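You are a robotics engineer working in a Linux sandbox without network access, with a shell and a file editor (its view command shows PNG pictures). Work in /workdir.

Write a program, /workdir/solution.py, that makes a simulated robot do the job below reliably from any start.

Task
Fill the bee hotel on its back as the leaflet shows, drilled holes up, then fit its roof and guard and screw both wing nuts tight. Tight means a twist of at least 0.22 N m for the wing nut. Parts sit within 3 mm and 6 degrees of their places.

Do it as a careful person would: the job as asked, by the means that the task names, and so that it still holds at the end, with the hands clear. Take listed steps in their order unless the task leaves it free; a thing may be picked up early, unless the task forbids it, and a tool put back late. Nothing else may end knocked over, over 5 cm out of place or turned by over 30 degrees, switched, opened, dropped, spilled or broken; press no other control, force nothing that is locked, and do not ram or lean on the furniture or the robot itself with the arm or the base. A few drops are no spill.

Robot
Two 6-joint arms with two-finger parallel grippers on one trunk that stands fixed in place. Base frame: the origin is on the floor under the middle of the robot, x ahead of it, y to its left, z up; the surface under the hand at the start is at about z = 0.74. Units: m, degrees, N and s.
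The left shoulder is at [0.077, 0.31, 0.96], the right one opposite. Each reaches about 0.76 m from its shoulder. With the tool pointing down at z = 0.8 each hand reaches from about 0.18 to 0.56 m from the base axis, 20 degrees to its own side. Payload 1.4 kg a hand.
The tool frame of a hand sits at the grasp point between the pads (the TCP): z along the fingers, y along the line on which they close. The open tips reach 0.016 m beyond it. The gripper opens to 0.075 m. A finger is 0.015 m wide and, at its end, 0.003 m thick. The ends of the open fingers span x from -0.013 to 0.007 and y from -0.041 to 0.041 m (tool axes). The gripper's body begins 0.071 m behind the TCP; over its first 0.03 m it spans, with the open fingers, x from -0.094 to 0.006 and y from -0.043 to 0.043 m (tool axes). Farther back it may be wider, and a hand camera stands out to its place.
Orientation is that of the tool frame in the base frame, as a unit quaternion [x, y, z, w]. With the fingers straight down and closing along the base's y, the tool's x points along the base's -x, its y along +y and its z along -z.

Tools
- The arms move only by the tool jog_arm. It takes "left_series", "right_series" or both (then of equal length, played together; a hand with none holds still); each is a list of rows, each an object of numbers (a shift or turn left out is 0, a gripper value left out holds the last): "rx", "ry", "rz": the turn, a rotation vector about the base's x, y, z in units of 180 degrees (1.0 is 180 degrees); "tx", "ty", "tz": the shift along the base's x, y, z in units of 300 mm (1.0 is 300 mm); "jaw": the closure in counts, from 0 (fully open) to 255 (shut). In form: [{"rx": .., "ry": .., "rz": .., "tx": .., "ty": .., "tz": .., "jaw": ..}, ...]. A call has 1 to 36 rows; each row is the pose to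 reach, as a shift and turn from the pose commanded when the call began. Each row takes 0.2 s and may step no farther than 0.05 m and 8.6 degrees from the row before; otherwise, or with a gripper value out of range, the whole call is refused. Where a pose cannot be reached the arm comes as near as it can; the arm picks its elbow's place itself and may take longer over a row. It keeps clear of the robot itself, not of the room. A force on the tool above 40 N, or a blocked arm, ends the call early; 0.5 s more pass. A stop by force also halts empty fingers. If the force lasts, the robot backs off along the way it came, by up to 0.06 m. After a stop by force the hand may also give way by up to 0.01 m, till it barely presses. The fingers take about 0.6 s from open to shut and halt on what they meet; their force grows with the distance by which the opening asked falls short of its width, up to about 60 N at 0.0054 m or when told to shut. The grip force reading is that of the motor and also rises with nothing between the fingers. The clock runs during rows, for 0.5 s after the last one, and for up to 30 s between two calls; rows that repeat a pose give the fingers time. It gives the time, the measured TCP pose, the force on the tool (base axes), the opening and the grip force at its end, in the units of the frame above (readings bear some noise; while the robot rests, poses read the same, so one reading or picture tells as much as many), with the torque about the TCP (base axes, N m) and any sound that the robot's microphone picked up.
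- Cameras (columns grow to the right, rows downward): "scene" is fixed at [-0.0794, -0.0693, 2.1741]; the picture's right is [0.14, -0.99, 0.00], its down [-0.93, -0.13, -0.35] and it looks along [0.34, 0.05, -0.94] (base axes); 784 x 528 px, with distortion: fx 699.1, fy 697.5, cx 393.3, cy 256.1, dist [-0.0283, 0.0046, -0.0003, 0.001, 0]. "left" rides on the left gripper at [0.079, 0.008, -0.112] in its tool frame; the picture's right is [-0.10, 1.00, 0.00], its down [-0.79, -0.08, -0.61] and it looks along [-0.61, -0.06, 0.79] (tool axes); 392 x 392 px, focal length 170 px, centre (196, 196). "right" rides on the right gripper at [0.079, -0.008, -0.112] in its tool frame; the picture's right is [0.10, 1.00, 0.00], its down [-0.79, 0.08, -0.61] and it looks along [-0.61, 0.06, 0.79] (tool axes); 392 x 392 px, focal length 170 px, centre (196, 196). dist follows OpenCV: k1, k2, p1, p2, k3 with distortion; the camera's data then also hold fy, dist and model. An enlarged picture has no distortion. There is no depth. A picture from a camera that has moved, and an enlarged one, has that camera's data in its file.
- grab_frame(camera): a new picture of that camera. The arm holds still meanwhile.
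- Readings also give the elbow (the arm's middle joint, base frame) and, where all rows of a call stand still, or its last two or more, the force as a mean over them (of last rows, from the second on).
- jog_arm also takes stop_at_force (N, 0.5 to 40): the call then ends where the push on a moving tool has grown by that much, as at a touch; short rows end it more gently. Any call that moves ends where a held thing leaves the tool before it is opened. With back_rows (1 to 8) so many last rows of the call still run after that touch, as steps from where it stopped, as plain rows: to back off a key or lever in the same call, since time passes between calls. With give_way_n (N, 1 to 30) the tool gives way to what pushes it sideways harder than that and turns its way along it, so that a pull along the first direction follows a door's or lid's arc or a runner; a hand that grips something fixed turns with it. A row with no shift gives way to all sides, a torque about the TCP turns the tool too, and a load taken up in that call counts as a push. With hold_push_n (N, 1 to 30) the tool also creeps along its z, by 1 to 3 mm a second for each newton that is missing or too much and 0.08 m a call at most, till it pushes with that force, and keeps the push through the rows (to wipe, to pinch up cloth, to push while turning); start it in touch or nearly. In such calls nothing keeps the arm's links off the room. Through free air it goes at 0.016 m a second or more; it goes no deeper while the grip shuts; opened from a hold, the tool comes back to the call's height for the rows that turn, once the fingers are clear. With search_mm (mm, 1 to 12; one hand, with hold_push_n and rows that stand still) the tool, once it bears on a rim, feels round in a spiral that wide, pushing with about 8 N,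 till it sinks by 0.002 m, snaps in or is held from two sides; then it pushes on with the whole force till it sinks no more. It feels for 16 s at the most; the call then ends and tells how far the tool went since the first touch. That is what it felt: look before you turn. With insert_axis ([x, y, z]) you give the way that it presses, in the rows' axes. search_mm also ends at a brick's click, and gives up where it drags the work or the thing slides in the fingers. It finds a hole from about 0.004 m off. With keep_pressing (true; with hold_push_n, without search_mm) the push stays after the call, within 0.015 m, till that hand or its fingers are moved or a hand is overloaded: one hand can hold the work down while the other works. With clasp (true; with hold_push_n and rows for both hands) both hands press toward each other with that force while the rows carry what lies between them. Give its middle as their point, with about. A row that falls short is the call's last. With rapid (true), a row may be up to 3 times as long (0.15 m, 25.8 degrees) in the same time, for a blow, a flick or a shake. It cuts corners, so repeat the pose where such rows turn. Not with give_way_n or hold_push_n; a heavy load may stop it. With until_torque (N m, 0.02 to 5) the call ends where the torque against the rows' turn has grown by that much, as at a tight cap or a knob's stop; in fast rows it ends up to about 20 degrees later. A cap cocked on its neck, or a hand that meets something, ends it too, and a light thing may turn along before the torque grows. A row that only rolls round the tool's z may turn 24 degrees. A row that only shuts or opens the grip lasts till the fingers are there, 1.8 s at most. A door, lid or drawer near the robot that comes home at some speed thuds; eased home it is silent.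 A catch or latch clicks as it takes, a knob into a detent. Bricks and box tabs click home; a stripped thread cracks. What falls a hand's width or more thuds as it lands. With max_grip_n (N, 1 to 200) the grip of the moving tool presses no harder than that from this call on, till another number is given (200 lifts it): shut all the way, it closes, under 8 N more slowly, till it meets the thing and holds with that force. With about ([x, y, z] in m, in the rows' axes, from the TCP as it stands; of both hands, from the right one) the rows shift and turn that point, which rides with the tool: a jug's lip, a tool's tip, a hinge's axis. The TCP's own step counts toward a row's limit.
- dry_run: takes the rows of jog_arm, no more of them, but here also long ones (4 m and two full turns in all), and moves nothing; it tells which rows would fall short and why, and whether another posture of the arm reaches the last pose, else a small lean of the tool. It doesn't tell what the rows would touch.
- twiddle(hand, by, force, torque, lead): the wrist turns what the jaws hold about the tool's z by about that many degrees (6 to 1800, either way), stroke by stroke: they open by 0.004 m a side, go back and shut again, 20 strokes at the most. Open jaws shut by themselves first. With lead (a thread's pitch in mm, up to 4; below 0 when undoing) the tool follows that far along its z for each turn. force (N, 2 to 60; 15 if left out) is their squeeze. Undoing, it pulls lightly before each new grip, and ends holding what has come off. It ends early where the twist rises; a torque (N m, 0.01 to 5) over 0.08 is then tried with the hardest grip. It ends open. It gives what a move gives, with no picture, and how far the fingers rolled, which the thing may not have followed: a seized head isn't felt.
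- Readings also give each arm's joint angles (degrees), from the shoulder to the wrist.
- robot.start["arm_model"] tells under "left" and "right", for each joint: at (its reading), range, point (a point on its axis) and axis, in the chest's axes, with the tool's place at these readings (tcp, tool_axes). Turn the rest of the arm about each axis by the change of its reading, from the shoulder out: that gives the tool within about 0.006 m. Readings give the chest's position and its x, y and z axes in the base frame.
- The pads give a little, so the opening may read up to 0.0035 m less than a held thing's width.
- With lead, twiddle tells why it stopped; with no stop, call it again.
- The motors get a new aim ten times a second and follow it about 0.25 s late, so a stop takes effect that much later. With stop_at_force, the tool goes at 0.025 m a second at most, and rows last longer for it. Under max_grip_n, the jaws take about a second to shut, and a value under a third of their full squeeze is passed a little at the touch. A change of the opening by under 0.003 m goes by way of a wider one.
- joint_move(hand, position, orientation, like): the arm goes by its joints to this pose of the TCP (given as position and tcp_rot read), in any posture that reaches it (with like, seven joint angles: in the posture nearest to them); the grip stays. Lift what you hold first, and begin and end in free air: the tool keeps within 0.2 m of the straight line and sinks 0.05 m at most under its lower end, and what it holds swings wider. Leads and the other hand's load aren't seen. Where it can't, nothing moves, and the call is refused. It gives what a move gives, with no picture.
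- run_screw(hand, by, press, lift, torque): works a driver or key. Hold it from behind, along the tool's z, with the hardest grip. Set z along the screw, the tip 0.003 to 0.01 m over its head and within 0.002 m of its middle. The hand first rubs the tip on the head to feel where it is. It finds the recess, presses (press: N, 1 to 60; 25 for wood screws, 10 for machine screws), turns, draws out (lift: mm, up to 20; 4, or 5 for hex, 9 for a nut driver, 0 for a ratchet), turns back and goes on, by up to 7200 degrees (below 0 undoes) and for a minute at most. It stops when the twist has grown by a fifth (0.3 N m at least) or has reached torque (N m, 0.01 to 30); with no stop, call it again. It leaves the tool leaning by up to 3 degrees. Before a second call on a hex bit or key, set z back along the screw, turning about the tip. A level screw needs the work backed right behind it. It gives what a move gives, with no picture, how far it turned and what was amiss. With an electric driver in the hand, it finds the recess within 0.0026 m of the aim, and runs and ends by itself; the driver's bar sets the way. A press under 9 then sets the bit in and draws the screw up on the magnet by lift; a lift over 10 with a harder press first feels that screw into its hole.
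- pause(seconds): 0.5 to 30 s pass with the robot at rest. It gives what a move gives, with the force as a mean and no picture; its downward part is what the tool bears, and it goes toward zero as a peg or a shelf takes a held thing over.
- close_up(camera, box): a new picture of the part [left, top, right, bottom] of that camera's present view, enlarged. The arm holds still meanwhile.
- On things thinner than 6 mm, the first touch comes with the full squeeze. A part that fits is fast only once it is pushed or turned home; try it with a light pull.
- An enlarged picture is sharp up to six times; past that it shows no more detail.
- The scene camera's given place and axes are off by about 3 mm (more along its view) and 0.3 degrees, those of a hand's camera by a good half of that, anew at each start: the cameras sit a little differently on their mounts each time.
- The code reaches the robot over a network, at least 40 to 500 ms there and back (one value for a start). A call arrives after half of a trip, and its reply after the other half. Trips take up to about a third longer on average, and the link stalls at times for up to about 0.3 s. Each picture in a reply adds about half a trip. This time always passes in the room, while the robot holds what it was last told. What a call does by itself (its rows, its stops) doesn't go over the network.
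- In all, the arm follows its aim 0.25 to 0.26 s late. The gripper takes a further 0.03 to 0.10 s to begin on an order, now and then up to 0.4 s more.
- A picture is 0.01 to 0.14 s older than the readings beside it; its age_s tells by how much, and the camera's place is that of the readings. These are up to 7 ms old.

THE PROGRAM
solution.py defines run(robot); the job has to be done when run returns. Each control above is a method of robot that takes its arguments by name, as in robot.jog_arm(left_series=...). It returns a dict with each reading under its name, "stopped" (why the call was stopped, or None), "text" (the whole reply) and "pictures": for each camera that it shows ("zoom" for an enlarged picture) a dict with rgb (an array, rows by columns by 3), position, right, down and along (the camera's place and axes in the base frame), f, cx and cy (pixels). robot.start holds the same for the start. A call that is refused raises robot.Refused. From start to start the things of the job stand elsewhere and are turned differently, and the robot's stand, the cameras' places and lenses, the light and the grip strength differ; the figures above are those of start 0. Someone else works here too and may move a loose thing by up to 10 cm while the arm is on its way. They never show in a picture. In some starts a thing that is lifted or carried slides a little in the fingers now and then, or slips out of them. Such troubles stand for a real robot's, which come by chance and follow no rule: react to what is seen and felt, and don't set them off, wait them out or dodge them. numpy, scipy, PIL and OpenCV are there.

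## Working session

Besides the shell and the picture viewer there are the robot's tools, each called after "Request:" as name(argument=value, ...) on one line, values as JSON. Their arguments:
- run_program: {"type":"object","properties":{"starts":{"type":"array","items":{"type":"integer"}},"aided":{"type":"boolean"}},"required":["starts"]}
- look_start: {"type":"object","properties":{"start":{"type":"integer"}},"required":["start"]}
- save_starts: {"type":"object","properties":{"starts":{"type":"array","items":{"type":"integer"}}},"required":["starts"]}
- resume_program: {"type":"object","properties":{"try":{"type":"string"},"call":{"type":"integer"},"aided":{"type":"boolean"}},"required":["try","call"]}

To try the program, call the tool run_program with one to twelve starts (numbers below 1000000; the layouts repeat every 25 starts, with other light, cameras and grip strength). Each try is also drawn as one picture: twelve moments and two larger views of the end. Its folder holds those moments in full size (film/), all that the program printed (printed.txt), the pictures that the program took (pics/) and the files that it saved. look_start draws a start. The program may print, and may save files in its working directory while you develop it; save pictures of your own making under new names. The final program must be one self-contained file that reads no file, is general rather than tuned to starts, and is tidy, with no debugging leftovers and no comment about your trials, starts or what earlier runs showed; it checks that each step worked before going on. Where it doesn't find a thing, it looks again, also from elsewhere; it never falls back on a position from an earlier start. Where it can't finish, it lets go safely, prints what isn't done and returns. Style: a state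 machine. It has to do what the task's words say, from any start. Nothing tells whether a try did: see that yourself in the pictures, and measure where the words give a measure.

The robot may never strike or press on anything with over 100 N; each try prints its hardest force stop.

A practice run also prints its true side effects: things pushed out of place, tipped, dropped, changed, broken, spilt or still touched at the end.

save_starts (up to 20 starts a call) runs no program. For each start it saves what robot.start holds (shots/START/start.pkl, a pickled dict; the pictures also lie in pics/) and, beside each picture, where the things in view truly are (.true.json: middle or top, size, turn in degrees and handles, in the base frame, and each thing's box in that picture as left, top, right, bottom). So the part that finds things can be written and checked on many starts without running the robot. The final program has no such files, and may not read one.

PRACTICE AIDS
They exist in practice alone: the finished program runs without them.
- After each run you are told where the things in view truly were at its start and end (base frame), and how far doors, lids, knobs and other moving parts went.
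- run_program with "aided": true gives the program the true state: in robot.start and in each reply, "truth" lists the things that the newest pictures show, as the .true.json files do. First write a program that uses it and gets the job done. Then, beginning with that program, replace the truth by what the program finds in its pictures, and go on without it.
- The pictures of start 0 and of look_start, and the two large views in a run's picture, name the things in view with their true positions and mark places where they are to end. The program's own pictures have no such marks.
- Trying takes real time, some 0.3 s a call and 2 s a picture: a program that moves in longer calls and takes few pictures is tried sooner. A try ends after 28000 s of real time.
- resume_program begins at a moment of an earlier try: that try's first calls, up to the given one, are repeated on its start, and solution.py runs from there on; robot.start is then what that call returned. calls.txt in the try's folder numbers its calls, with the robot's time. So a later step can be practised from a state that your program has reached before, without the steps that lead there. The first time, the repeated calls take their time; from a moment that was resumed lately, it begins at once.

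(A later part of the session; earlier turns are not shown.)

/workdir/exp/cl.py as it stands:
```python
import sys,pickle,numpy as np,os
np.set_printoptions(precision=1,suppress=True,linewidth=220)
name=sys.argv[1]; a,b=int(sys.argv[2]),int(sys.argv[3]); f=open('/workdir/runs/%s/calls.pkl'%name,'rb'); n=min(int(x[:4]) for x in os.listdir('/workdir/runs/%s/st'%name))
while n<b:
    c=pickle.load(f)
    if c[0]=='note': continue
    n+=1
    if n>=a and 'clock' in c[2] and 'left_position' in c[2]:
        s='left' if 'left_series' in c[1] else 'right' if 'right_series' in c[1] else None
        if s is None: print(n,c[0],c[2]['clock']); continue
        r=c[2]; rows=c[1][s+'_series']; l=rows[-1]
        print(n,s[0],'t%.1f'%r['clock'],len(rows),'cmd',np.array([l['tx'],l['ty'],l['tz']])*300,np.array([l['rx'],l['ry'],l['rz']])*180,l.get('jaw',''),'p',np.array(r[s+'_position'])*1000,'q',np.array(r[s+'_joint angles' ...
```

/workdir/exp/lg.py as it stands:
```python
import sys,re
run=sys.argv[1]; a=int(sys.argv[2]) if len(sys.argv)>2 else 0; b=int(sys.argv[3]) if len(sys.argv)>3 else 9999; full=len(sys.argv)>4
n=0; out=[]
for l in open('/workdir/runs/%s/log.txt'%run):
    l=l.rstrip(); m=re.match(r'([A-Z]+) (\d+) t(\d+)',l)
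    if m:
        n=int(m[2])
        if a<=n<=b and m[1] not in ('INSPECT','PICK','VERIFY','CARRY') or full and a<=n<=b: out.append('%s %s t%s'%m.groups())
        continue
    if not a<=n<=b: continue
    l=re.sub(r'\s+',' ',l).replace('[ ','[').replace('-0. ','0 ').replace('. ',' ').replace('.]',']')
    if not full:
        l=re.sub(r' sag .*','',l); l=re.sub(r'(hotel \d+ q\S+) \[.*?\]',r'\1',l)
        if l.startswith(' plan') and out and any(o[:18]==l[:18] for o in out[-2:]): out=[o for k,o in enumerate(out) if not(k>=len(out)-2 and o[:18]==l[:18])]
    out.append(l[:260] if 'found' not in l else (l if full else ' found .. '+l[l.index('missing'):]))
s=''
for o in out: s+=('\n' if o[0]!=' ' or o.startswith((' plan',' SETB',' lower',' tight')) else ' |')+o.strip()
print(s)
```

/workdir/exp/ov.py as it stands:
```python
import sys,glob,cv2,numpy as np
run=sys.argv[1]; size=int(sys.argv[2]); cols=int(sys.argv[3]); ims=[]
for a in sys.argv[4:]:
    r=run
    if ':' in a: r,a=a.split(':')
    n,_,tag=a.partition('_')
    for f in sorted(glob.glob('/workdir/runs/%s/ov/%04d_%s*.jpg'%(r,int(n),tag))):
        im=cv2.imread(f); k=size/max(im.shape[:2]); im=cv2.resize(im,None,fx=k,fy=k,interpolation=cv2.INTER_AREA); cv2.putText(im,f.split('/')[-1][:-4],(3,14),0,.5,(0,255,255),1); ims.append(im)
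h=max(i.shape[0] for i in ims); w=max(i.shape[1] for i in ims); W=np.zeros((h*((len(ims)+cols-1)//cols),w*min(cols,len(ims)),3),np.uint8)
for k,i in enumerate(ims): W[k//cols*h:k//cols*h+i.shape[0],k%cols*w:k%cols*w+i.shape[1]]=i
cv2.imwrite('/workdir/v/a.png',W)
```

```bash
cd /workdir && grep -ho "guard([^)]*)\|roof([^)]*)" runs/03[124]_start*/log.txt | sed 's/(.* t/ t/' | sort | awk '{printf "%s%s%s ", substr($1,1,1), $2, $3}'; echo; python exp/cl.py 034_start65 1326 1331 | cut -c1-400; python exp/lg.py 034_start128 | cut -c1-300 | tail -32
```

```text
gt0q0.55) gt0q0.84) gt0q0.91) gt0q0.93) gt1q0.58) gt1q0.84) gt1q0.84) gt1q0.85) gt1q0.85) gt1q0.85) gt1q0.88) gt1q0.91) gt1q0.91) gt2q0.77) gt2q0.80) gt2q0.80) gt2q0.81) gt2q0.84) gt2q0.84) gt2q0.86) gt2q0.87) gt2q0.88) gt2q0.89) gt2q0.89) gt2q0.89) gt2q0.89) gt2q0.90) gt2q0.90) gt2q0.90) gt3q0.83) gt3q0.86) gt3q0.87) gt3q0.87) gt3q0.88) gt3q0.90) gt3q0.90) gt3q0.93) gt4q0.81) gt4q0.87) gt4q0.88) gt4q0.90) gt4q0.90) gt4q0.91) gt5q0.88) gt5q0.93) gt6q0.93) gt6q0.93) gt6q0.95) gt6q0.95) gt7q0.81) gt7q0.84) gt7q0.85) gt7q0.87) gt7q0.87) gt7q0.88) gt7q0.91) gt7q0.91) gt7q0.93) gt8q0.85) gt9q0.82) gt9q0.86) gt9q0.87) gt9q0.94) rt0q0.48) rt0q0.52) rt0q0.56) rt0q0.78) rt0q0.78) rt0q0.82) rt0q0.84) rt0q0.86) rt0q0.86) rt0q0.86) rt0q0.87) rt0q0.87) rt0q0.88) rt0q0.89) rt0q0.89) rt0q0.90) rt0q0.90) rt0q0.95) rt1q0.54) rt1q0.74) rt1q0.75) rt1q0.78) rt1q0.80) rt1q0.81) rt1q0.81) rt1q0.82) rt1q0.83) rt1q0.83) rt1q0.85) rt1q0.85) rt1q0.85) rt1q0.86) rt1q0.86) rt1q0.86) rt1q0.87) rt1q0.88) rt1q0.89) rt1q0.91) rt1q0.92) rt1q0.94) rt1q0.94) rt10q0.64) rt11q0.72) rt11q0.85) rt4q0.92) rt5q0.46) rt5q0.85) rt5q0.89) rt6q0.44) rt6q0.86) rt6q0.90) rt8q0.55) rt8q0.91) rt9q0.84) rt9q0.84) rt9q0.84) rt9q0.86) rt9q0.89) 
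1327 r t2305.1 7 cmd [-2.1 -7.4 -2.5] [-0.7  0.  -0.7]  p [ 657.8 -634.5  894.2] q [-20.2  72.5  32.2  22.7 115.7 -64. ] F [ 2.3 -0.7  0. ] gap 74.9 
1329 r t2308.9 20 cmd [-340.1  382.2  -10.1] [ 70.9  44.5 -20.8]  p [ 477.7 -350.1  901. ] q [ -7.3  27.3  88.3  47.4  82.4 -24.6] F [ 3.5 -0.4  0.5] gap 74.9 stopped in row 13 (right hand): the force on the tool passed its limit at 40 N (the readings are from after the stop); the commanded pose is now the measured one
1330 r t2309.7 1 cmd [0. 0. 0.] [0. 0. 0.] 0 p [ 464.4 -348.2  892.1] q [ -7.3  27.3  90.   48.4  82.4 -24.6] F [-2.8  0.7 -1.7] gap 74.9 
1331 r t2311.0 3 cmd [-12.4   1.9  -9.1] [ 0.3  2.5 -0.1]  p [ 444.6 -344.4  880.4] q [ -7.2  27.1  92.8  49.5  82.4 -24.2] F [-2.2  0.2 -1. ] gap 74.9 
lower 340 goal 19 ok (-0.7 0.2 51) (0.1 0.5 30) (0.3 0.7 18) |hotel 345 q0.77 |part 346 q0.90 [-0.2 0 0.5 0.1 -0.2 0 ]
CHOOSE 346 t763 |again 350 q0.97 2 [0.2 0 -0.4 0.1 -0.2 -0.2]
plan l bamboo cane (0.590 0.201 0.776) yaw -0 tilt 0 r0.54 lean 20 skew 0 gap 40 -> place lean 20 cost 3.8 0.2s |glance 353 q0.63 [0.1 -0.2 -1.1 0.1 -0.5 0 ] |grasp 356 [0.5 -0.6 1.7 -0.1 0 0 ] gap 16.1 of 18.0 |side q0.80 [-1.6 1.5 -2.6 0.3 -0.1 0.2] across 0.79 |hotel 358 q0.82 both q0.76 [0.7 -0.
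lower 368 goal 19 ok (0.6 0.3 51) (1.2 0.3 29) (-0.7 -0.3 19) |hotel 373 q0.77 |part 374 q0.84 [-0.1 -0.1 0.4 0.2 -0.8 0 ]
CHOOSE 374 t822 |again 378 q0.96 2 [-2.1 2.5 3.9 0.3 0 -0.6]
plan l bamboo cane (0.678 0.278 0.767) yaw -1 tilt 1 r0.62 lean 28 skew 14 gap 40 -> place lean 25 cost 10.9 0.1s |glance 381 q0.82 [-3.4 -2.8 0.6 0.1 -0.3 -0.1] |glance 384 q0.92 [0.3 3 0.3 0 0 0 ] |grasp 388 [-0.3 -0.8 -1 -0.1 0.1 0.1] gap 15.7 of 18.0 |side q0.75 [-0.4 2.4 -1.1 0.5 0 0.4] across 
lower 400 goal 19 ok (1.0 0.4 52) (1.6 0.7 29) (1.2 0.2 18) |hotel 405 q0.85 |part 406 q0.87 [-0.1 -0.3 1.6 -0.2 -0.2 0 ]
CHOOSE 406 t898 |again 410 q0.94 2 [-0.2 1.3 -0.4 0.2 0.1 -0.3]
plan l nesting tube (0.286 0.375 0.768) yaw -0 tilt 1 r0.24 lean 1 skew 0 gap 46 -> place lean 0 cost 1.5 0.4s |glance 414 q0.79 [0.1 -1.2 -2.2 0 0.3 0 ] |grasp 417 [-0.3 0.5 0.1 0 0 0.2] gap 21.3 of 24.0 |side q0.82 [0.5 4.6 0.7 0.5 -0.2 0.4] across 0.80 |hotel 419 q0.87 both q0.79 [-0.2 -0.3 -1.1 
lower 429 goal 19 ok (0.3 -0.5 53) (0.8 -0.4 30) (0.5 -0.5 18) |hotel 434 q0.88 |part 435 q0.66 [0.1 0.2 0.3 -0.3 -0.6 0 ]
CHOOSE 435 t964 |again 440 q0.94 2 [1.4 3.7 0.2 0.1 0 -0.4]
plan r nesting tube (0.319 0.102 0.769) yaw -0 tilt 0 r0.48 lean 0 skew 0 gap 46 -> place lean 0 cost 1.6 0.7s |glance 443 q0.68 [-3.5 0.2 -0.1 0.4 -0.2 -0.1] |grasp 446 [2.3 -1.5 2 -0.2 0.1 0 ] gap 22.2 of 24.0 |side q0.77 [0.4 -2.1 -2 -0.3 -0.4 -0.2] across 0.42 |hotel 448 q0.87 both q0.81 [0.8 1 
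lower 464 goal 19 ok (-2.3 2.2 60) w(-1.5 2.9 55) (-0.6 -0.2 54) (-1.0 1.2 48) (-1.1 1.9 27) (-0.8 1.1 19) |hotel 469 q0.85 |part 470 q0.62 [0 0 -2.3 -0.3 -0.3 0 ]
CHOOSE 470 t1051 |again 475 q0.91 2 [0.8 1.3 -0.4 0 0 0 ]
plan l nesting tube (0.380 0.192 0.777) yaw -75 tilt 0 r0.34 lean 0 skew 0 gap 46 -> place lean 1 cost 1.5 0.4s |glance 478 q0.71 [-0.5 -1.3 -2.6 0 0.3 0 ] |grasp 481 [-0.5 -0.1 -0.7 0 0 0 ] gap 21.5 of 24.0 |side q0.81 [0.7 2.9 0.5 0.4 -0.2 0.3] across 0.78 |hotel 483 q0.86 both q0.81 [0.4 0.5 -1.4
lower 497 goal 16 ok (0.3 0.6 52) (0.4 -0.1 31) (-0.0 -0.2 20) (-0.1 -0.3 16) |hotel 502 q0.86 |part 503 q0.64 [0.2 -0.3 -0.2 -0.6 -0.6 0 ]
CHOOSE 503 t1123 |again 507 q0.96 2 [-1.3 0.7 -0.3 0.1 0 -0.2]
plan l nesting tube (0.369 0.381 0.776) yaw -0 tilt 0 r0.32 lean 0 skew 0 gap 46 -> place lean 0 cost 1.6 0.3s |glance 510 q0.77 [0.6 0.2 -2.5 0.1 0.2 0 ] |grasp 513 [-1.1 1.4 0.3 0 -0.1 0.1] gap 21.4 of 24.0 |side q0.79 [-0.2 3.9 -0.8 0.8 -0.2 0.5] across 0.79 |hotel 515 q0.82 both q0.76 [0.8 -1.1 
lower 526 goal 16 ok (0.8 0.1 52) (-0.5 -0.5 32) (-0.5 -0.4 20) (0.7 0.1 16) |hotel 531 q0.80 |part 532 q0.68 [0.6 0.1 1 0.1 -0.2 0 ]
CHOOSE 532 t1185 |again 536 q0.84 2 [1 1.3 -0.1 0.1 0.2 0.2]
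plan l drilled block (0.393 0.310 0.777) yaw 57 tilt 0 r0.33 lean 0 skew 0 gap 51 -> place lean 0 cost 1.8 0.1s |glance 539 q0.78 [-0.9 -0.4 -0.8 0.2 0.3 0.4] |grasp 542 [-0.1 0 0.1 -0.2 0 -0.1] gap 28.5 of 28.8 |side q0.80 [0.3 3.1 -0.4 0.6 -0.2 0.5] across 0.72 |hotel 544 q0.82 both q0.82 [0 0.1 -
lower 558 goal 16 ok (0.9 0.8 51) (1.2 0.6 30) (1.4 0.8 16) (1.4 0.4 13) |hotel 563 q0.81 |part 564 q0.95 [-0.8 0 2.2 -0.4 -0.9 -0.2]
CHOOSE 564 t1251 |again 568 q0.82 2 [-1.2 0.3 0.3 0.1 -0.3 -0.5]
plan l drilled block (0.289 0.452 0.772) yaw 87 tilt 9 r0.27 lean 9 skew 0 gap 51 -> place lean 1 cost 3.1 0.1s |glance 571 q0.75 [-0.1 -0.2 1.3 0 0 0.6] |grasp 574 [-1.6 -1 -0.5 -0.1 0.4 -0.1] gap 28.4 of 28.8 |side q0.80 [-1 1.8 0.8 0.3 0.1 0.3] across 0.73 |hotel 576 q0.85 both q0.81 [-0.5 0.4 0.
lower 590 goal 16 ok (0.9 -0.4 52) (-0.1 -0.7 31) (0.2 -0.6 16) (0.3 -0.6 14) |hotel 595 q0.84 |part 596 q0.88 [-0.5 -0.4 2.4 0.1 -0.2 0.1]
CHOOSE 596 t1318 |again 600 q0.83 2 [0.1 1.2 0 0 0.4 0.3]
plan l birch log (0.533 0.226 0.777) yaw 0 tilt 0 r0.48 lean 10 skew 0 gap 72 -> place lean 10 cost 2.1 0.2s |glance 603 q0.69 [-0.8 0 -1.1 0 0.7 -0.1] |grasp 606 [0.7 -0.3 2.7 0 -0.1 0 ] gap 48.6 of 50.0 |side q0.88 [-1.7 0.6 -3.7 0.2 -0.3 0.3] across 0.81 |hotel 608 q0.84 both q0.71 [0.4 -0.6 -0.8
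lower 621 goal 16 ok (0.8 1.0 52) (-0.0 1.3 31) (0.0 1.2 16) |hotel 626 q0.83 |part 627 q0.90 [-1.7 0.4 1.2 0.1 -0.2 0 ]
CHOOSE 627 t1381 |again 632 q0.87 2 [-0.6 -0.6 0.7 -0.2 0.1 0.1]
plan r roof (0.615 -0.409 0.785) yaw 173 tilt 1 r0.57 lean 30 skew 7 gap 31 -> place lean 30 cost 9.3 0.0s |glance 636 q0.82 [0.4 -1.2 2.5 0 0.2 0.5] |grasp 641 [1.8 1.1 1.9 -0.3 -0.2 0 ] gap 9.3 of 9.2 |hotel 644 q0.20 |again 650 q0.42 3 [1.6 2.8 -0.2 0.4 -0.1 0.1] |hotel 653 q0.20 |again 659 q0.44
FINISH 929 t2396 |hotel 923 q0.27 load q0.67 [-3.2 0.9 0.5 -0.4 0.5 0.2] SLID
END 937 t2420
```

```bash
cd /workdir && python exp/lg.py 034_start128 625 720 full| cut -c1-300 | head -40; python exp/ov.py 034_start128 330 3 626_hotel 644_hotel 650_again 653_hotel
```

```text
CHOOSE 627 t1381
plan r roof (0.615 -0.409 0.784) yaw 173 tilt 1 r0.57 lean 30 skew 7 gap 31 -> place lean 30 cost 9.3 0.0s
INSPECT 627 t1381 |again 632 q0.87 2 [-0.6 -0.6 0.7 -0.2 0.1 0.1]
plan r roof (0.615 -0.409 0.785) yaw 173 tilt 1 r0.57 lean 30 skew 7 gap 31 -> place lean 30 cost 9.3 0.0s
PICK 632 t1396 |glance 636 q0.82 [0.4 -1.2 2.5 0 0.2 0.5] |grasp 641 [1.8 1.1 1.9 -0.3 -0.2 0 ] gap 9.3 of 9.2 sag [0.1 0.3 -0.3 0.2 -0.1 -0.1]
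CARRY 641 t1419 |hotel 644 q0.20 [0.4 -2.5 -0.5 0.3 -0.4 -0.2] |again 650 q0.42 3 [1.6 2.8 -0.2 0.4 -0.1 0.1]
CARRY 650 t1448 |hotel 653 q0.20 [0.4 0.5 -1.1 -0.2 -0.3 0 ] |again 659 q0.44 3 [-0.2 0.3 -1.1 0 0 0 ]
CARRY 659 t1479 |hotel 662 q0.20 [10.3 -1.4 0.8 0 -0.1 -0.6] |again 668 q0.43 3 [-0.1 0.2 0.3 0.1 0 0.1]
CARRY 668 t1510 |hotel 671 q0.21 [1 -1.2 -0.4 -0.2 -0.2 0.1] |again 677 q0.43 3 [0 0 0.2 0.1 0 0 ]
CARRY 677 t1540 |hotel 680 q0.20 [8.9 -3.6 1.3 -0.2 -0.2 -1 ] |again 686 q0.43 3 [-0.1 -0.2 0.3 0.1 0 0 ]
CARRY 686 t1571 |hotel 689 q0.22 [7.9 -3.9 1.6 -0.4 -0.3 0.7] |again 695 q0.43 3 [0 0.1 0.1 0 0 -0.1]
CARRY 695 t1602 |hotel 698 q0.20 [10 -1.3 0.5 -0.3 -0.2 -0.8] |again 704 q0.44 3 [0.3 0 0 0 0 0 ]
CARRY 704 t1632 |hotel 707 q0.21 [9.5 -8.4 1.2 -0.5 -0.3 0.2] |again 713 q0.44 3 [-0.1 -0.2 -0.9 -0.2 0 0 ]
CARRY 713 t1663 |hotel 716 q0.20 [0.8 -0.1 0.1 -0.2 -0.2 0.2] |again 722 q0.43 3 [-0.1 0.3 0.3 0 0.1 0 ]
```

View /workdir/v/a.png

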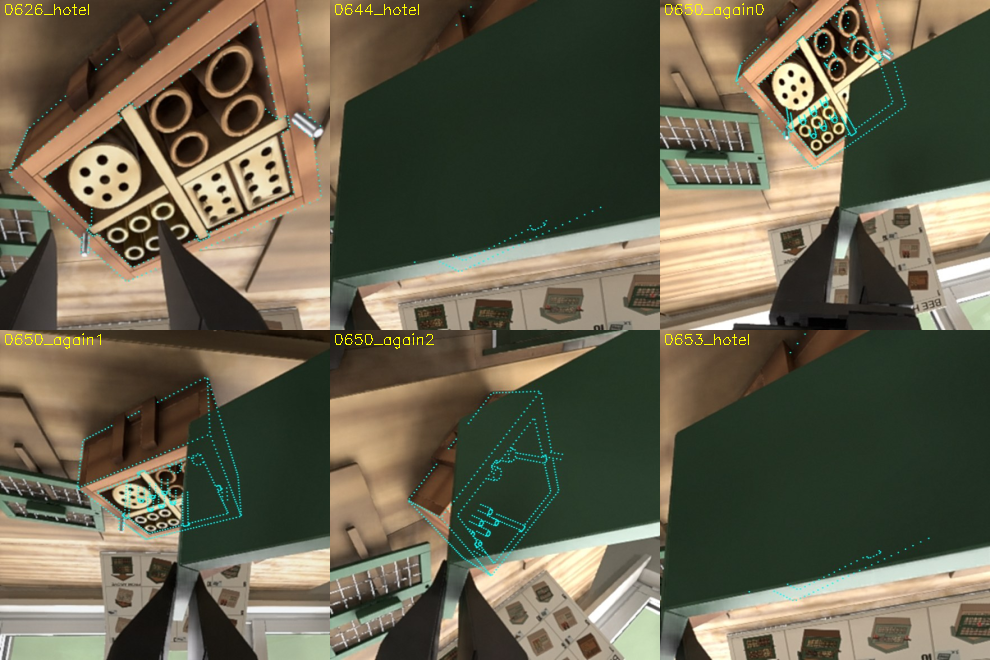

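```bash
cd /workdir && python exp/lg.py 034_start129 | cut -c1-420 | tail -42
```

```text
lower 543 goal 19 ok (-0.8 1.9 55) (-1.5 1.2 51) (-1.7 1.0 27) (-0.5 1.2 21) (-0.4 1.1 17) |hotel 548 q0.90 |part 549 q0.83 [-0.1 -0.1 -2.2 0.2 0.5 0 ]
CHOOSE 549 t1024 |again 553 q1.01 2 [-1.4 0.8 0.8 0.2 0 -3.3]
plan l nesting tube (0.710 0.327 0.764) yaw -3 tilt 1 r0.65 lean 49 skew 0 gap 35 -> spot (0.39 0.22) yaw -15 tilt 0 lean 50 cost 14.3 0.3s |glance 556 q0.57 [1.3 1.3 1.5 -0.1 -0.7 -0.2] |grasp 559 [0.3 -1.4 -0.2 0.1 -0.1 0 ] gap 22.4 of 24.0 |hotel 548 q0.90 load q0.77 [-1.3 0 -4.7 0.1 1 -0.1] SLID
CHOOSE 566 t1058 |again 570 q0.98 2 [-1.2 1.3 -0.3 0.3 -0.1 -0.1]
plan l nesting tube (0.441 0.312 0.777) yaw -0 tilt 0 r0.38 lean 0 skew 0 gap 46 -> place lean 0 cost 2.1 0.3s |glance 573 q0.84 [-0.7 -1.1 -2.3 0.1 0.2 0 ] |grasp 576 [2 0.4 1.4 -0.4 -0.4 0.1] gap 22.1 of 24.0 |side q0.90 [-0.5 3 -1.3 0.6 -0.2 0.1] across 0.33 |hotel 578 q0.90 both q0.86 [-1.5 -0.3 -0.9 0.4 -0.1 0 ] foot [1.2 2.7 98.4] |hotel 584 q0.90 load q0.90 [0 0 0.1 0 0.1 0 ] foot [0.4 1.7 70.7] |hotel 587 q0.
lower 592 goal 16 ok (-0.0 0.3 53) (-0.2 0.4 32) (-0.4 -0.3 21) (-1.0 -1.1 15) |hotel 597 q0.90 |part 598 q0.82 [-0.2 0.1 -2.8 -0.8 0.4 0 ]
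CHOOSE 598 t1113 |again 602 q0.95 2 [0.1 0.8 0.2 0 0.1 -0.1]
plan l drilled block (0.372 0.439 0.777) yaw -5 tilt 0 r0.34 lean 5 skew 0 gap 51 -> place lean 5 cost 1.9 0.1s |glance 605 q0.80 [-0.2 0.3 0.6 0.5 0 0.1] |grasp 608 [-0.2 -0.5 0 -0.3 0.1 0 ] gap 28.6 of 28.8 |side q0.95 [0.4 2 -2.3 0.5 -0.3 0 ] across 0.82 |hotel 610 q0.85 both q0.90 [0.5 1.1 0.4 -1 -0.4 0.4] SLID foot [1.7 0.2 89.5] |hotel 616 q0.86 load q0.93 [0 0 -0.1 0 -0.1 0 ] foot [-0.9 1 71.1] |hotel 619 q0.8
lower 625 goal 16 ok (0.7 -1.3 54) (0.5 -1.5 50) (0.9 -0.7 27) (1.2 -0.4 17) (1.1 -0.4 13) |hotel 630 q0.86 |part 631 q0.96 [0 0 1 0.5 -0.3 -0.1]
CHOOSE 631 t1168 |again 635 q0.94 2 [0.5 0.2 0.3 0 0 0.2]
plan l drilled block (0.327 0.330 0.775) yaw 2 tilt 1 r0.27 lean 6 skew 0 gap 51 -> place lean 5 cost 3.6 0.1s |glance 638 q0.86 [0.3 1.2 0.1 0.2 0.2 -0.3] |grasp 641 [-1.2 0 -0.1 0.1 0.1 0 ] gap 28.3 of 28.8 |side q0.95 [0.4 2.8 -2.3 0.6 -0.5 0.1] across 0.83 |hotel 643 q0.87 both q0.87 [0.8 0.1 -0.5 0 0.8 -0.1] foot [1 1.5 96.2] |hotel 649 q0.85 load q0.86 [0 0.1 -0.2 0 -0.1 0.1] foot [1.2 -0.4 70.1]
lower 656 goal 16 ok (0.4 -0.5 54) (0.7 -0.2 51) (-0.2 -0.8 27) (0.1 -0.3 17) (0.5 -0.1 16) w(1.3 -0.3 16) |hotel 661 q0.87 |part 662 q0.96 [0.1 -0.2 1.9 0.2 -0.6 -0.5]
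CHOOSE 662 t1228 |again 666 q0.86 2 [-1.7 0.9 0.5 0 0 -2 ]
plan l birch log (0.600 0.171 0.771) yaw -3 tilt 12 r0.56 lean 26 skew 0 gap 72 -> place lean 30 cost 6.0 0.2s |glance 669 q0.74 [0.8 0.7 2 -0.2 -0.1 -0.5] |grasp 672 [0.1 -2.5 0.4 0.3 -0.3 -0.2] gap 48.9 of 50.0 |side q0.94 [-0.1 0.5 -1.4 0.4 -0.4 0.1] across 0.81 |hotel 674 q0.92 both q0.79 [-0.7 -1 -2.2 1 0.9 -0.6] SLID foot [2.3 -6.6 89.4] |hotel 680 q0.92 load q0.71 [0 0 -0.1 0 -0.1 0 ] foot [1 -0.5 71.6]
lower 684 goal 16 ok (0.5 -1.3 53) (0.4 -1.4 31) (0.3 -1.4 16) |hotel 689 q0.91 |part 690 q0.82 [0.4 -0.1 -1.8 0.4 0.3 0 ]
CHOOSE 690 t1277 |again 695 q0.85 2 [-1.6 -2.8 0 -0.1 0.1 -0.2]
plan r roof (0.574 -0.367 0.788) yaw -110 tilt 1 r0.52 lean 19 skew 0 gap 31 -> place lean 20 cost 3.8 0.0s |glance 698 q0.87 [-1.3 2.9 1.2 0 -0.1 0.3] |grasp 702 [-0.5 -1.5 -1 0 0.4 0 ] gap 9.2 of 9.2 |side q0.86 [0.7 0.6 -1 -0.3 0.4 0.2] across 0.85 |hotel 704 q0.88 both q0.80 [-0.1 0 0.4 0.2 -0.7 -0.2] foot [-1.1 -0.4 96.6] |hotel 710 q0.86 load q0.86 [0.5 0.1 -0.6 -0.1 0.5 0.2] foot [0 0.6 78.6] |hotel 713 q0.81 
lower 724 goal -0 ok (0.6 -2.0 64) w(3.4 -0.6 60) (2.1 1.6 58) (1.6 1.5 52) N+1 (-3.0 0.8 54) [42] (-0.3 1.9 49) (-0.1 0.8 44) (-0.3 0.6 20) (-0.8 1.0 -1) |hotel 729 q0.90 |part 730 q0.88 [-0.5 0.5 -1.6 -0.3 0.1 0.1]
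CHOOSE 730 t1360 |again 734 q0.90 2 [2.2 -2.4 1.7 -0.3 -0.2 0.1]
plan r guard (0.386 -0.239 0.765) yaw 114 tilt 1 r0.33 lean 1 skew 0 gap 33 -> place lean 0 cost 0.5 0.0s |glance 737 q0.90 [0.9 4 2.3 0.6 -0.1 0.1] |glance 739 q0.90 [0.4 -0.7 -0.1 -0.1 0.1 -0.2] |grasp 742 [-0.9 -0.4 -0.1 0 0.3 0.2] gap 11.2 of 11.2 |side q0.89 [-0.2 -0.7 -2.3 0 -0.2 -0.1] across 0.38 |hotel 744 q0.97 both q0.85 [0.7 0.3 -0.2 -0.2 0.3 0 ] foot [-0.7 -1.3 53.2] |hotel 750 q0.87 load q0.88 [0 -0.2 0.
lower 756 goal 0 ok (-0.0 -0.3 15) (-0.2 -0.3 0) |hotel 761 q0.87 |part 762 q0.87 [0 -0.1 0.2 0.1 0.1 0 ]
CHOOSE 762 t1417
plan NONE
SURVEY 762 t1417 |again 851 q0.90 66 [-1.1 0.1 -0.1 0 -0.1 0 ] |found .. missing {'wing nut': 1} 17s |found .. missing {} 8s
CHOOSE 851 t1506 |again 856 q0.55 2 [-3.3 -3.8 9.6 121.2 -39 -86.6]
plan r wing nut (0.540 -0.107 0.757) yaw 93 tilt 5 r0.52 lean 5 skew 0 gap 36 -> place lean 0 cost 1.7 0.0s |glance 860 q0.34 [3.9 8.6 -1 0 0.2 0.6]
CHOOSE 860 t1559
plan r wing nut (0.540 -0.107 0.757) yaw 93 tilt 5 r0.52 lean 5 skew 0 gap 36 -> place lean 10 cost 2.1 0.1s |again 864 q0.63 2 [5.1 3.7 -10.5 -27.9 110.8 2.1]
CHOOSE 864 t1567
plan NONE
SURVEY 864 t1567 |again 953 q0.88 66 [0.2 -0.3 -0.7 -0.3 0.1 -0.1] |found .. missing {} 14s
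CHOOSE 953 t1656
plan NONE
SURVEY 953 t1656 |again 1042 q0.87 66 [-0.4 0.2 0.3 0 -0.2 0 ] |found .. missing {} 13s
CHOOSE 1042 t1758
plan NONE
SURVEY 1042 t1758 |again 1131 q0.90 66 [0.2 0 0.2 0.2 0.1 0 ] |found .. missing {'wing nut': 1} 13s |found .. missing {'wing nut': 1} 6s |found .. missing {} 0s
CHOOSE 1138 t1896
plan NONE
SURVEY 1138 t1896
FINISH 1138 t1896
END 1140 t1902
```

```bash
cd /workdir && grep -o "nut([^)]*)" runs/034_start129/log.txt | tr '\n' ' '; python exp/ov.py 034_start129 330 3 856_again 860_glance 864_again; cp v/a.png v/b.png; python exp/ov.py 034_start129 990 1 1042_plan; python - <<E
import cv2,numpy as np
a=cv2.imread('/workdir/v/a.png'); b=cv2.imread('/workdir/v/b.png'); print(a.shape,b.shape)
cv2.imwrite('/workdir/v/a.png',np.vstack([a[:,:990],b[:,:990]]))
E
```

```text
nut(0.445 -0.424 t92 q0.85) nut(0.547 -0.103 t115 q0.64) nut(0.543 -0.104 t107 q0.54) nut(0.338 0.049 t0 q0.66) nut(0.446 -0.424 t93 q0.72) nut(0.547 -0.103 t107 q0.61) nut(0.445 -0.424 t92 q0.72) nut(0.547 -0.104 t107 q0.59) nut(0.547 -0.103 t107 q0.55) nut(0.444 -0.425 t91 q0.95) (468, 990, 3) (660, 990, 3)
```

View /workdir/v/a.png

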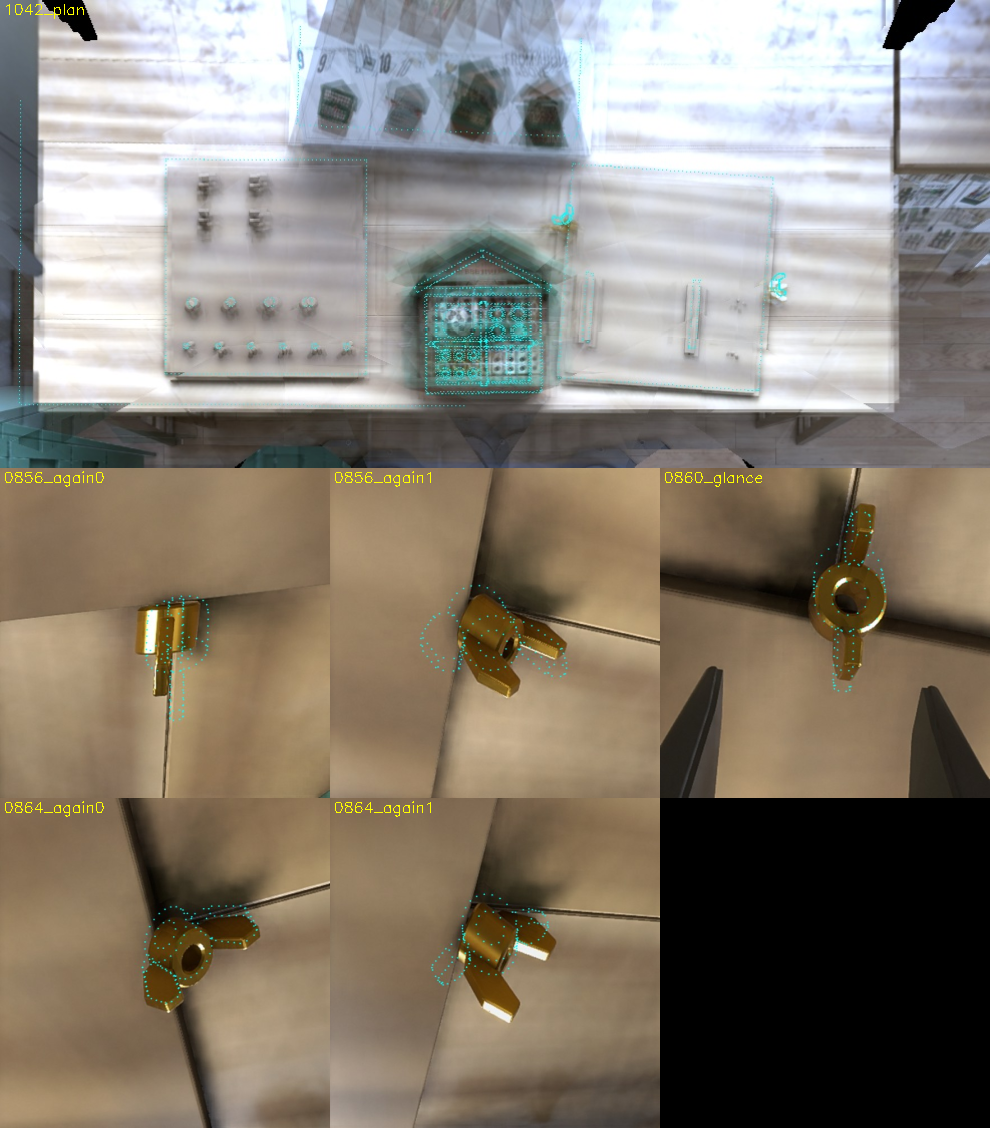

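```bash
cd /workdir && python exp/lg.py 034_start160 | cut -c1-380 | tail -24; echo ------; python exp/lg.py 032_start104 | cut -c1-380 | grep -i -A1 "nut" | tail -20; for d in runs/03[124]_start*; do echo -n "$d: "; grep -m1 "found" $d/log.txt | grep -o "nut([^)]*)" | tr '\n' ' '; grep -c "wing nut.*spot" $d/log.txt | tr '\n' ' '; tail -n1 $d/printed.txt | cut -c1-50; done
```

```text
plan r wing nut (0.404 -0.480 0.747) yaw -103 tilt 107 r0.39 lean 47 skew 0 gap 57 -> spot (0.32 -0.53) yaw -60 tilt 22 lean 38 cost 17.2 0.1s |again 916 q0.81 2 [3.3 -0.5 -3.2 -11.9 8.1 1.5]
CHOOSE 916 t1961
plan NONE
SURVEY 916 t1961 |again 1005 q0.85 66 [-0.6 -0.7 -1.1 0.4 -0.1 0.4] |found .. missing {} 4s
CHOOSE 1005 t2067
plan NONE
SURVEY 1005 t2067 |again 1094 q0.86 66 [-0.2 0.3 -1.2 -0.1 0.2 0 ] |found .. missing {} 4s
CHOOSE 1094 t2180
plan r wing nut (0.407 -0.478 0.747) yaw -94 tilt 107 r0.39 lean 47 skew 0 gap 57 -> spot (0.32 -0.53) yaw -60 tilt 22 lean 38 cost 17.3 0.1s |again 1098 q0.86 2 [0.1 -2.1 -1.3 -13.4 11.1 -7.6]
CHOOSE 1098 t2196
plan NONE
SURVEY 1098 t2196 |again 1187 q0.86 66 [-0.5 0.1 0.1 0 -0.2 0 ] |found .. missing {} 4s
CHOOSE 1187 t2302 |again 1192 q0.79 2 [0.1 -1.9 -2.2 -6.7 8.4 -3.9]
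plan r wing nut (0.406 -0.480 0.745) yaw -100 tilt 99 r0.39 lean 37 skew 28 gap 46 -> spot (0.36 -0.47) yaw 165 tilt 22 lean 43 cost 30.5 0.2s |glance 1195 q0.37 [1.3 0.4 -0.1 -0.7 -0.2 1.9]
CHOOSE 1195 t2330
plan r wing nut (0.406 -0.480 0.745) yaw -100 tilt 99 r0.39 lean 37 skew 28 gap 46 -> spot (0.36 -0.47) yaw 165 tilt 22 lean 43 cost 32.5 0.2s |again 1199 q0.98 2 [2.7 -0.6 0 -9.9 10.6 -4 ]
CHOOSE 1199 t2340
plan NONE
SURVEY 1199 t2340 |again 1288 q0.88 66 [0.5 -0.2 0.4 0.2 -0.1 0.1] |found .. missing {} 4s
CHOOSE 1288 t2446
plan NONE
SURVEY 1288 t2446
FINISH 1288 t2446
END 1290 t2458
------
SURVEY 461 t940 |again 550 q0.84 66 [-0.9 1.5 -0.2 0.3 0.1 -0.4] |found .. missing {'nesting tube': 1, 'wing nut': 1} 36s |found .. missing {'wing nut': 1} 9s |found .. missing {'wing nut': 1} 3s |found .. missing {'wing nut': 1} 1s |found .. missing {'wing nut': 1} 3s
CHOOSE 570 t1136 |again 574 q1.01 2 [-3.8 -0.2 -0.2 0.4 0.1 -0.3]
runs/031_start12: nut(0.360 -0.599 t1 q0.87) nut(0.277 -0.489 t0 q0.66) 0 The bee hotel is filled, and its roof, guard and n
runs/031_start13: nut(0.578 -0.170 t0 q0.91) nut(0.495 -0.446 t0 q0.80) 0 Not done: 1 x long divider, 1 x short divider, 6 x
runs/031_start14: nut(0.301 -0.368 t0 q0.85) nut(0.289 -0.294 t0 q0.88) 0 The bee hotel is filled, and its roof, guard and n
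runs/031_start15: nut(0.503 -0.329 t0 q0.91) nut(0.449 -0.576 t118 q0.72) 0 Not done: 2 x nesting tube, 2 x drilled block, 1 x
runs/031_start16: nut(0.344 -0.653 t0 q0.85) nut(0.283 -0.648 t0 q0.63) 0 The bee hotel is filled, and its roof, guard and n
runs/031_start17: nut(0.489 -0.532 t1 q0.87) nut(0.342 -0.233 t0 q0.80) 4 stopped
runs/031_start18: nut(0.542 -0.333 t2 q0.84) nut(0.469 -0.336 t0 q0.76) 5 The bee hotel is filled, and its roof, guard and n
runs/031_start19: nut(0.395 -0.476 t0 q0.80) nut(0.235 -0.272 t0 q0.78) 0 The bee hotel is filled, and its roof, guard and n
runs/031_start20: nut(0.378 -0.429 t2 q0.83) nut(0.376 -0.329 t0 q0.82) 0 Not done: 1 x long divider, 1 x short divider, 6 x
runs/031_start21: nut(0.445 -0.446 t0 q0.68) nut(0.448 -0.549 t0 q0.65) 0 The bee hotel is filled, and its roof, guard and n
runs/031_start22: nut(0.463 -0.557 t2 q0.83) nut(0.294 -0.535 t0 q0.91) 1 The bee hotel is filled, and its roof, guard and n
runs/031_start23: nut(0.463 -0.463 t0 q0.86) 0 The bee hotel is filled, and its roof, guard and n
runs/032_start100: nut(0.439 -0.507 t0 q0.84) 0 Not done: 1 x birch log, 1 x roof, 1 x guard, 2 x 
runs/032_start101: nut(0.566 -0.169 t0 q0.83) nut(0.224 -0.385 t0 q0.82) 0 The bee hotel is filled, and its roof, guard and n
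runs/032_start102: nut(0.288 -0.220 t1 q0.76) nut(0.351 -0.322 t1 q0.71) 0 The bee hotel is filled, and its roof, guard and n
runs/032_start103: nut(0.394 -0.375 t0 q0.90) nut(0.407 -0.538 t1 q0.82) 0 The bee hotel is filled, and its roof, guard and n
runs/032_start104: nut(0.444 -0.424 t91 q0.88) nut(0.547 -0.103 t107 q0.57) 0 Not done: 4 x nesting tube, 2 x drilled block, 1 x
runs/032_start105: nut(0.409 -0.386 t0 q0.92) nut(0.533 -0.512 t5 q0.81) 0 The bee hotel is filled, and its roof, guard and n
runs/032_start107: nut(0.443 -0.495 t0 q0.89) nut(0.236 -0.395 t107 q0.87) 4 The bee hotel is filled, and its roof, guard and n
runs/032_start108: nut(0.458 -0.430 t9 q0.79) nut(0.551 -0.347 t0 q0.84) 0 Not done: 1 x long divider, 1 x short divider, 6 x
runs/032_start38: nut(0.578 -0.169 t0 q0.81) nut(0.495 -0.447 t0 q0.69) 0 The bee hotel is filled, and its roof, guard and n
runs/032_start40: nut(0.508 -0.331 t0 q0.60) 0 Not done: 4 x nesting tube, 2 x drilled block, 1 x
runs/032_start42: nut(0.490 -0.532 t3 q0.82) nut(0.345 -0.233 t1 q0.76) 4 The bee hotel is filled, and its roof, guard and n
runs/032_start45: nut(0.378 -0.329 t2 q0.93) nut(0.379 -0.429 t1 q0.91) 2 The bee hotel is filled, and its roof, guard and n
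runs/034_start125: nut(0.438 -0.506 t0 q0.91) 2 The bee hotel is filled, and its roof, guard and n
runs/034_start128: nut(0.395 -0.374 t0 q0.87) nut(0.409 -0.538 t2 q0.86) 0 Not done: 1 x roof, 1 x guard, 2 x wing nut.
runs/034_start129: nut(0.445 -0.424 t92 q0.85) nut(0.547 -0.103 t115 q0.64) 1 Not done: 2 x wing nut.
runs/034_start133: nut(0.555 -0.346 t1 q0.87) nut(0.456 -0.431 t0 q0.68) 0 The bee hotel is filled, and its roof, guard and n
runs/034_start136: nut(0.393 -0.497 t0 q0.89) nut(0.465 -0.473 t0 q0.89) 0 Not done: 1 x bamboo cane, 4 x nesting tube, 2 x d
runs/034_start155: nut(0.408 -0.385 t0 q0.90) nut(0.529 -0.509 t0 q0.77) 0 The bee hotel is filled, and its roof, guard and n
runs/034_start156: nut(0.291 -0.426 t0 q0.94) nut(0.334 -0.487 t0 q0.91) 0 The bee hotel is filled, and its roof, guard and n
runs/034_start159: nut(0.543 -0.228 t0 q0.83) nut(0.283 -0.222 t0 q0.85) 0 The bee hotel is filled, and its roof, guard and n
runs/034_start160: nut(0.352 -0.471 t0 q0.72) 7 Not done: 1 x wing nut.
runs/034_start63: nut(0.578 -0.169 t0 q0.86) nut(0.496 -0.447 t0 q0.85) 0 The bee hotel is filled, and its roof, guard and n
runs/034_start65: nut(0.501 -0.329 t0 q0.86) nut(0.445 -0.576 t107 q0.58) 0 Not done: 1 x roof, 1 x guard, 2 x wing nut.
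runs/034_start95: nut(0.378 -0.429 t2 q0.89) nut(0.375 -0.330 t0 q0.75) 0 The bee hotel is filled, and its roof, guard and n
```

```bash
cd /workdir && cat src/world.py; grep -n "def nut_shape" -A14 src/things.py; grep -n "def hand_spheres" -B22 -A22 src/things.py; grep -n "def excess" -A4 src/*.py
```

```text
from find import *
from arm import *
import collections

TOUCHING, ROOMY, FAR_OFF = 0.002, 0.012, 0.03
BLOCKER_COST = 15.0
UNSEEN_TOP = TABLE + 0.078
PROBE, SEATED = 0.008, 0.003


def gaps(poses, spheres, bodies, most=FAR_OFF):
    """For each pose of the spheres, their least distance to each body, up to `most`."""
    centres = carried(poses, spheres[:, :3]).reshape(-1, 3)
    radii = np.tile(spheres[:, 3], len(poses))
    low, high, reach = centres.min(0), centres.max(0), most + spheres[:, 3].max()
    found = np.full((len(poses), len(bodies)), most)
    for k, body in enumerate(bodies):
        if norm(body.middle - body.middle.clip(low, high)) < body.shape.radius + reach:
            local = body.local(centres)
            near = np.flatnonzero((np.abs(local - body.shape.middle) - body.shape.half).max(1) < radii + most)
            for part in np.array_split(near, len(near) // 8000 + 1) if len(near) else ():
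                np.minimum.at(found[:, k], part // len(spheres), body.shape.distance(local[part]) - radii[part])
    return found


def lowest(poses, spheres):
    return (carried(poses, spheres[:, :3])[..., 2] - spheres[:, 3]).min(-1)


class World:
    """All that is known of the table: the things on it and the room between them."""

    def __init__(self):
        self.things = [Thing(TRUNK, np.eye(4))]
        self.in_hand, self.reserved = [], []

    def one(self, kind):
        return next((thing for thing in self.things if thing.kind is kind), None)

    def loose(self, kind):
        return [thing for thing in self.things if thing.kind is kind and thing.seat is None]

    def hotel(self):
        """The case and the parts fitted to it."""
        return [thing for thing in self.things if thing.kind is CASE or thing.seat is not None]

    def landmark(self):
        """The piece by which the hotel is seen best."""
        return next((part for part in self.hotel() if part.kind is GUARD), self.one(CASE))

    def missing(self, wanted):
        return wanted - collections.Counter(thing.kind for thing in self.things if thing.seat is None)

    def offset(self, body, place):
        """How far the body's middle is from where it would be in this place, along the place's axes."""
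        return apply(inv(self.one(CASE).T @ place.T), body.middle) - body.shape.middle

    def occupant(self, place):
        """The loose thing that has got into this place already; a nut need only be on its stud."""
        for thing in self.loose(place.kind):
            x, y, z = self.offset(thing, place)
            upright = (abs(thing.T[2, 2]) if thing.kind in PIPES else thing.T[2, 2]) > 0.9
            near = math.hypot(x, y) < (0.01 if thing.kind is LOG else 0.004)
            if upright and near and abs(z) < (place.entry if thing.kind is NUT else SEATED):
                return thing
        return None

    def without(self, *things):
        """What stands on the table, but for these things."""
        return [thing for thing in self.things if thing not in things and thing not in self.in_hand]

    def known(self, *but):
        return self.without(self.one(TRUNK), *but)

    def solids(self, *but):
        """The things that can hide others."""
        return [thing for thing in self.known(*but) if thing.kind not in GROUND]

    def take(self, thing):
        self.in_hand = self.hotel() if thing.kind is CASE else [thing]

    def put(self, thing, T):
        self.in_hand = []
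        self.move(thing, T)

    def fit(self, thing, seat):
        thing.seat = seat
        self.put(thing, self.one(CASE).T @ seat)

    def forget(self, thing):
        self.in_hand, thing.seat = [], None
        self.things = self.without(thing)

    def reserve(self, site):
        """Keep the room free that the case and its roof take at this pose."""
        self.reserved = [Body(CASE.shape, site), Body(ROOF.shape, site @ ROOF_PLACE.T)]

    def move(self, thing, T):
        """Note a thing's new pose; the parts of the hotel go together."""
        case = self.one(CASE)
        if thing.seat is not None:
            thing, T = case, T @ inv(thing.seat)
        thing.T = T
        for part in self.things:
            if part.seat is not None:
                part.T = case.T @ part.seat

    def crowding(self, poses, spheres, others, target=None, roomy=ROOMY):
        """What it costs to be at each pose among the others, and which loose ones would first have to go.

        The thing to be gripped may be approached very closely, and the table and the tray may be grazed."""
        room = np.column_stack([gaps(poses, spheres, others, roomy), lowest(poses, spheres) - TABLE])
        room += TOUCHING * np.array([2 * (other.kind in GROUND) + (other is target) for other in others] + [2])
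        stays = np.array([other.kind in (*FIXED, CASE) or other.seat is not None or other is target for other in others] + [True])
        blocked = room < TOUCHING
        cost = excess(-room.clip(TOUCHING), -roomy, 0.45 * roomy).sum(1) + BLOCKER_COST * blocked.sum(1)
        cost[(blocked & stays).any(1)] = np.inf
        return cost, [[others[k] for k in np.flatnonzero(row)] for row in blocked[:, :-1]]

    def spots(self, arm, thing, radius, count):
        """Level, free places in easy reach of the arm where a thing of this radius can be set down, with their costs."""
        x, y = np.meshgrid(np.arange(0.2, 0.64, 0.012), np.arange(-0.72, 0.72, 0.012))
        points = np.stack([x.ravel(), y.ravel(), np.full(x.size, TABLE)], 1)
        away = np.linalg.norm((points - ARM_BASE[arm.side])[:, :2], axis=1)
        x, y, _ = self.one(BENCH).local(points).T
        keep = (np.abs(away - 0.41) < 0.17) & (np.minimum(x - TABLE_FRONT, np.minimum(TABLE_LEFT - y, y - TABLE_RIGHT)) > radius + 0.03)
        points, cost = points[keep], excess(np.abs(away[keep] - 0.37), 0.03, 0.05)
        ground = [other for other in self.things if other.kind in GROUND]
        for slab in ground:
            points[(np.abs(slab.local(points)[:, :2]) < np.subtract(TRAY_HALF, radius + PROBE)).all(1), 2] = TRAY
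        steps = np.linspace(-radius, radius, round(radius / PROBE) + 2)
        disc = np.array([(a, b, PROBE + 0.001, PROBE) for a in steps for b in steps if math.hypot(a, b) < radius + PROBE])
        poses = shifted(np.eye(4), points)
        cost[gaps(poses, disc, ground, 0.001).min(1) < 0] = np.inf
        others = [other for other in self.solids(thing) if other.seat is None] + self.reserved
        room = gaps(poses, vec(0, 0, 0.01, radius)[None], others, 0.07).min(1)
        cost += np.where(room > 0.015, excess(-room, -0.07, 0.025), np.inf)
        found = []
        while len(found) < count and np.isfinite(cost).any():
            best = np.argmin(cost)
            found.append((points[best], cost[best]))
            cost[np.linalg.norm(points - points[best], axis=1) < 0.045] = np.inf
        return found

    def route(self, arm, goal, gap=None, more=()):
        """Corners of a way for the arm to these joint angles: up, across above everything, and down. None if there is none."""
        if joint_margin(goal) < -1:
            return None
        spheres, others = arm.outline(max(arm.gap, gap or 0)), [*self.without(), *more]
        level = TABLE + 0.03 if self.one(CASE) in self.in_hand else UNSEEN_TOP
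        middle = arm.station(0.3, -MIRROR[arm.side] * heading(arm.tool((arm.q + goal) / 2)[:3, 3] - ARM_BASE[arm.side]), 20, 1.12)
        for height in level + np.arange(0.008, 0.16, 0.015):
            up, down = rise(arm, arm.q, spheres, height), rise(arm, goal, spheres, height)[::-1]
            for detour in ([], [middle]):
                poses = np.array([arm.tool(q) for q in joint_steps([up[-1], *detour, down[0]])])
                room = gaps(poses, spheres, others)
                needed = [min(0.018, room[0, k] - 0.002, room[-1, k] - 0.002) if other.kind in (*FIXED, WRIST) else 0.018
                          for k, other in enumerate(others)]
                if lowest(poses, spheres).min() > level and (room > needed).all():
                    return up[1:] + detour + down
        return None


def rise(arm, q, spheres, height):
    """Joint angles from q straight up till the spheres are above the height; the hand leans out where it has to."""
    corners, T = [q], arm.tool(q)
    across = cross(unit((T[:3, 3] - ARM_BASE[arm.side]) * (1, 1, 0)), Z)
    while lowest(T, spheres) < height - 0.001:
        T = shifted(T, min(0.025, height - lowest(T, spheres)) * Z)
        poses = np.array([turned(T, turn(across, lean), T[:3, 3]) for lean in range(0, 25, 3)])
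        reached = np.flatnonzero(joint_margin(arm.joints(poses)) > 1.5)
        if not len(reached):
            break
        T = poses[reached[0]]
        corners.append(arm.joints(T))
    return corners
106:def nut_shape():
107-    s = Shape(0.002)
108-    s.cylinder(0, 0, 0.0072, 0, 0.0115)
109-    for z in (0, 0.0115):
110-        s.ring(0, 0, z, 0.0071)
111-        s.ring(0, 0, z, 0.0036)
112-    for a in (-1, 1):
113-        wing = [(a * x, z) for x, z in ((0.0072, 0.0028), (0.0119, 0.0043), (0.0177, 0.0127), (0.0162, 0.0203),
114-                                        (0.0114, 0.0203), (0.0072, 0.0115))]
115-        s.plate(wing, 0.0016)
116-        s.solid([(x, y, z) for x, z in wing for y in (-0.0016, 0.0016)])
117-    return s
118-
119-
120-def tray_shape():
146-    s.solid([(x, y, z) for x, z in ((0, 0), (0.149, 0.26), (0.17, 0)) for y in (-0.21, 0.21)])
147-    s.line((0, -0.21, 0.003), (0, 0.21, 0.003))
148-    for y in (-0.21, 0.21):
149-        s.line((0, y, 0.003), (0.149, y, 0.26))
150-    return s
151-
152-
153-FINGER = ((0.016, -0.005, 0.0045, 0.0022), (-0.015, -0.029, 0.007, 0.0068), (-0.06, -0.08, 0.009, 0.024))
154-
155-
156-@functools.lru_cache(None)
157-def hand_shape(gap_mm):
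158-    """The fingers, each a thin tip on a thick root, and the gripper's body, in the tool frame."""
159-    s = Shape()
160-    for side in (-1, 1):
161-        for pair in zip(FINGER, FINGER[1:]):
162-            s.solid([(x, side * (gap_mm / 2000 + y), z) for z, x0, x1, thick in pair for x in (x0, x1) for y in (0, thick)])
163-    s.box(-0.094, 0.009, -0.06, 0.06, -0.2, -0.061, False)
164-    return s
165-
166-
167-@functools.lru_cache(None)
168:def hand_spheres(gap_mm, camera_side):
169-    """Balls that fill the hand, as rows of x, y, z and radius in the tool frame."""
170-    rows, table = [], np.array(FINGER)[::-1].T
171-    for z in (0.0147, 0.01, 0.004, -0.003, -0.011, -0.02, -0.03, -0.042, -0.054):
172-        x0, x1, thick = (np.interp(z, table[0], column) for column in table[1:])
173-        for x in np.linspace(x0 + thick / 2, x1 - thick / 2, round((x1 - x0) / max(0.004, 1.2 * thick)) + 1):
174-            rows += [(x, side * (gap_mm / 2000 + thick / 2), z, thick / 2) for side in (-1, 1)]
175-    rows += [(x, y, -0.076, 0.02) for x in (-0.08, -0.056, -0.032, -0.008) for y in (-0.032, -0.011, 0.011, 0.032)]
176-    rows += [(-0.08, 0, -0.103, 0.018)] + [(x, 0, -0.128, 0.01) for x in (0.01, 0.035, 0.06)]
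177-    rows += [(-0.044, 0, z, 0.04) for z in (-0.11, -0.14, -0.17, -0.2, -0.24)]
178-    return np.array(rows + [(0.087, camera_side * 0.008, -0.124, 0.019)])
179-
180-
181-def wrist_shape():
182-    """The room that a hand takes behind its fingers, with its camera and a margin."""
183-    s = Shape()
184-    s.box(-0.11, 0.025, -0.07, 0.07, -0.3, -0.05, False)
185-    s.box(0, 0.12, -0.035, 0.035, -0.16, -0.09, False)
186-    return s
187-
188-
189-def counter_shape():
190-    """The kitchen counter at the table's front left corner, in the tray's frame."""
src/geom.py:29:def excess(value, limit, scale):
src/geom.py-30-    """A cost that is zero up to the limit and one at `scale` beyond it."""
src/geom.py-31-    return (np.maximum(value - limit, 0) / scale) ** 2
src/geom.py-32-
src/geom.py-33-
```

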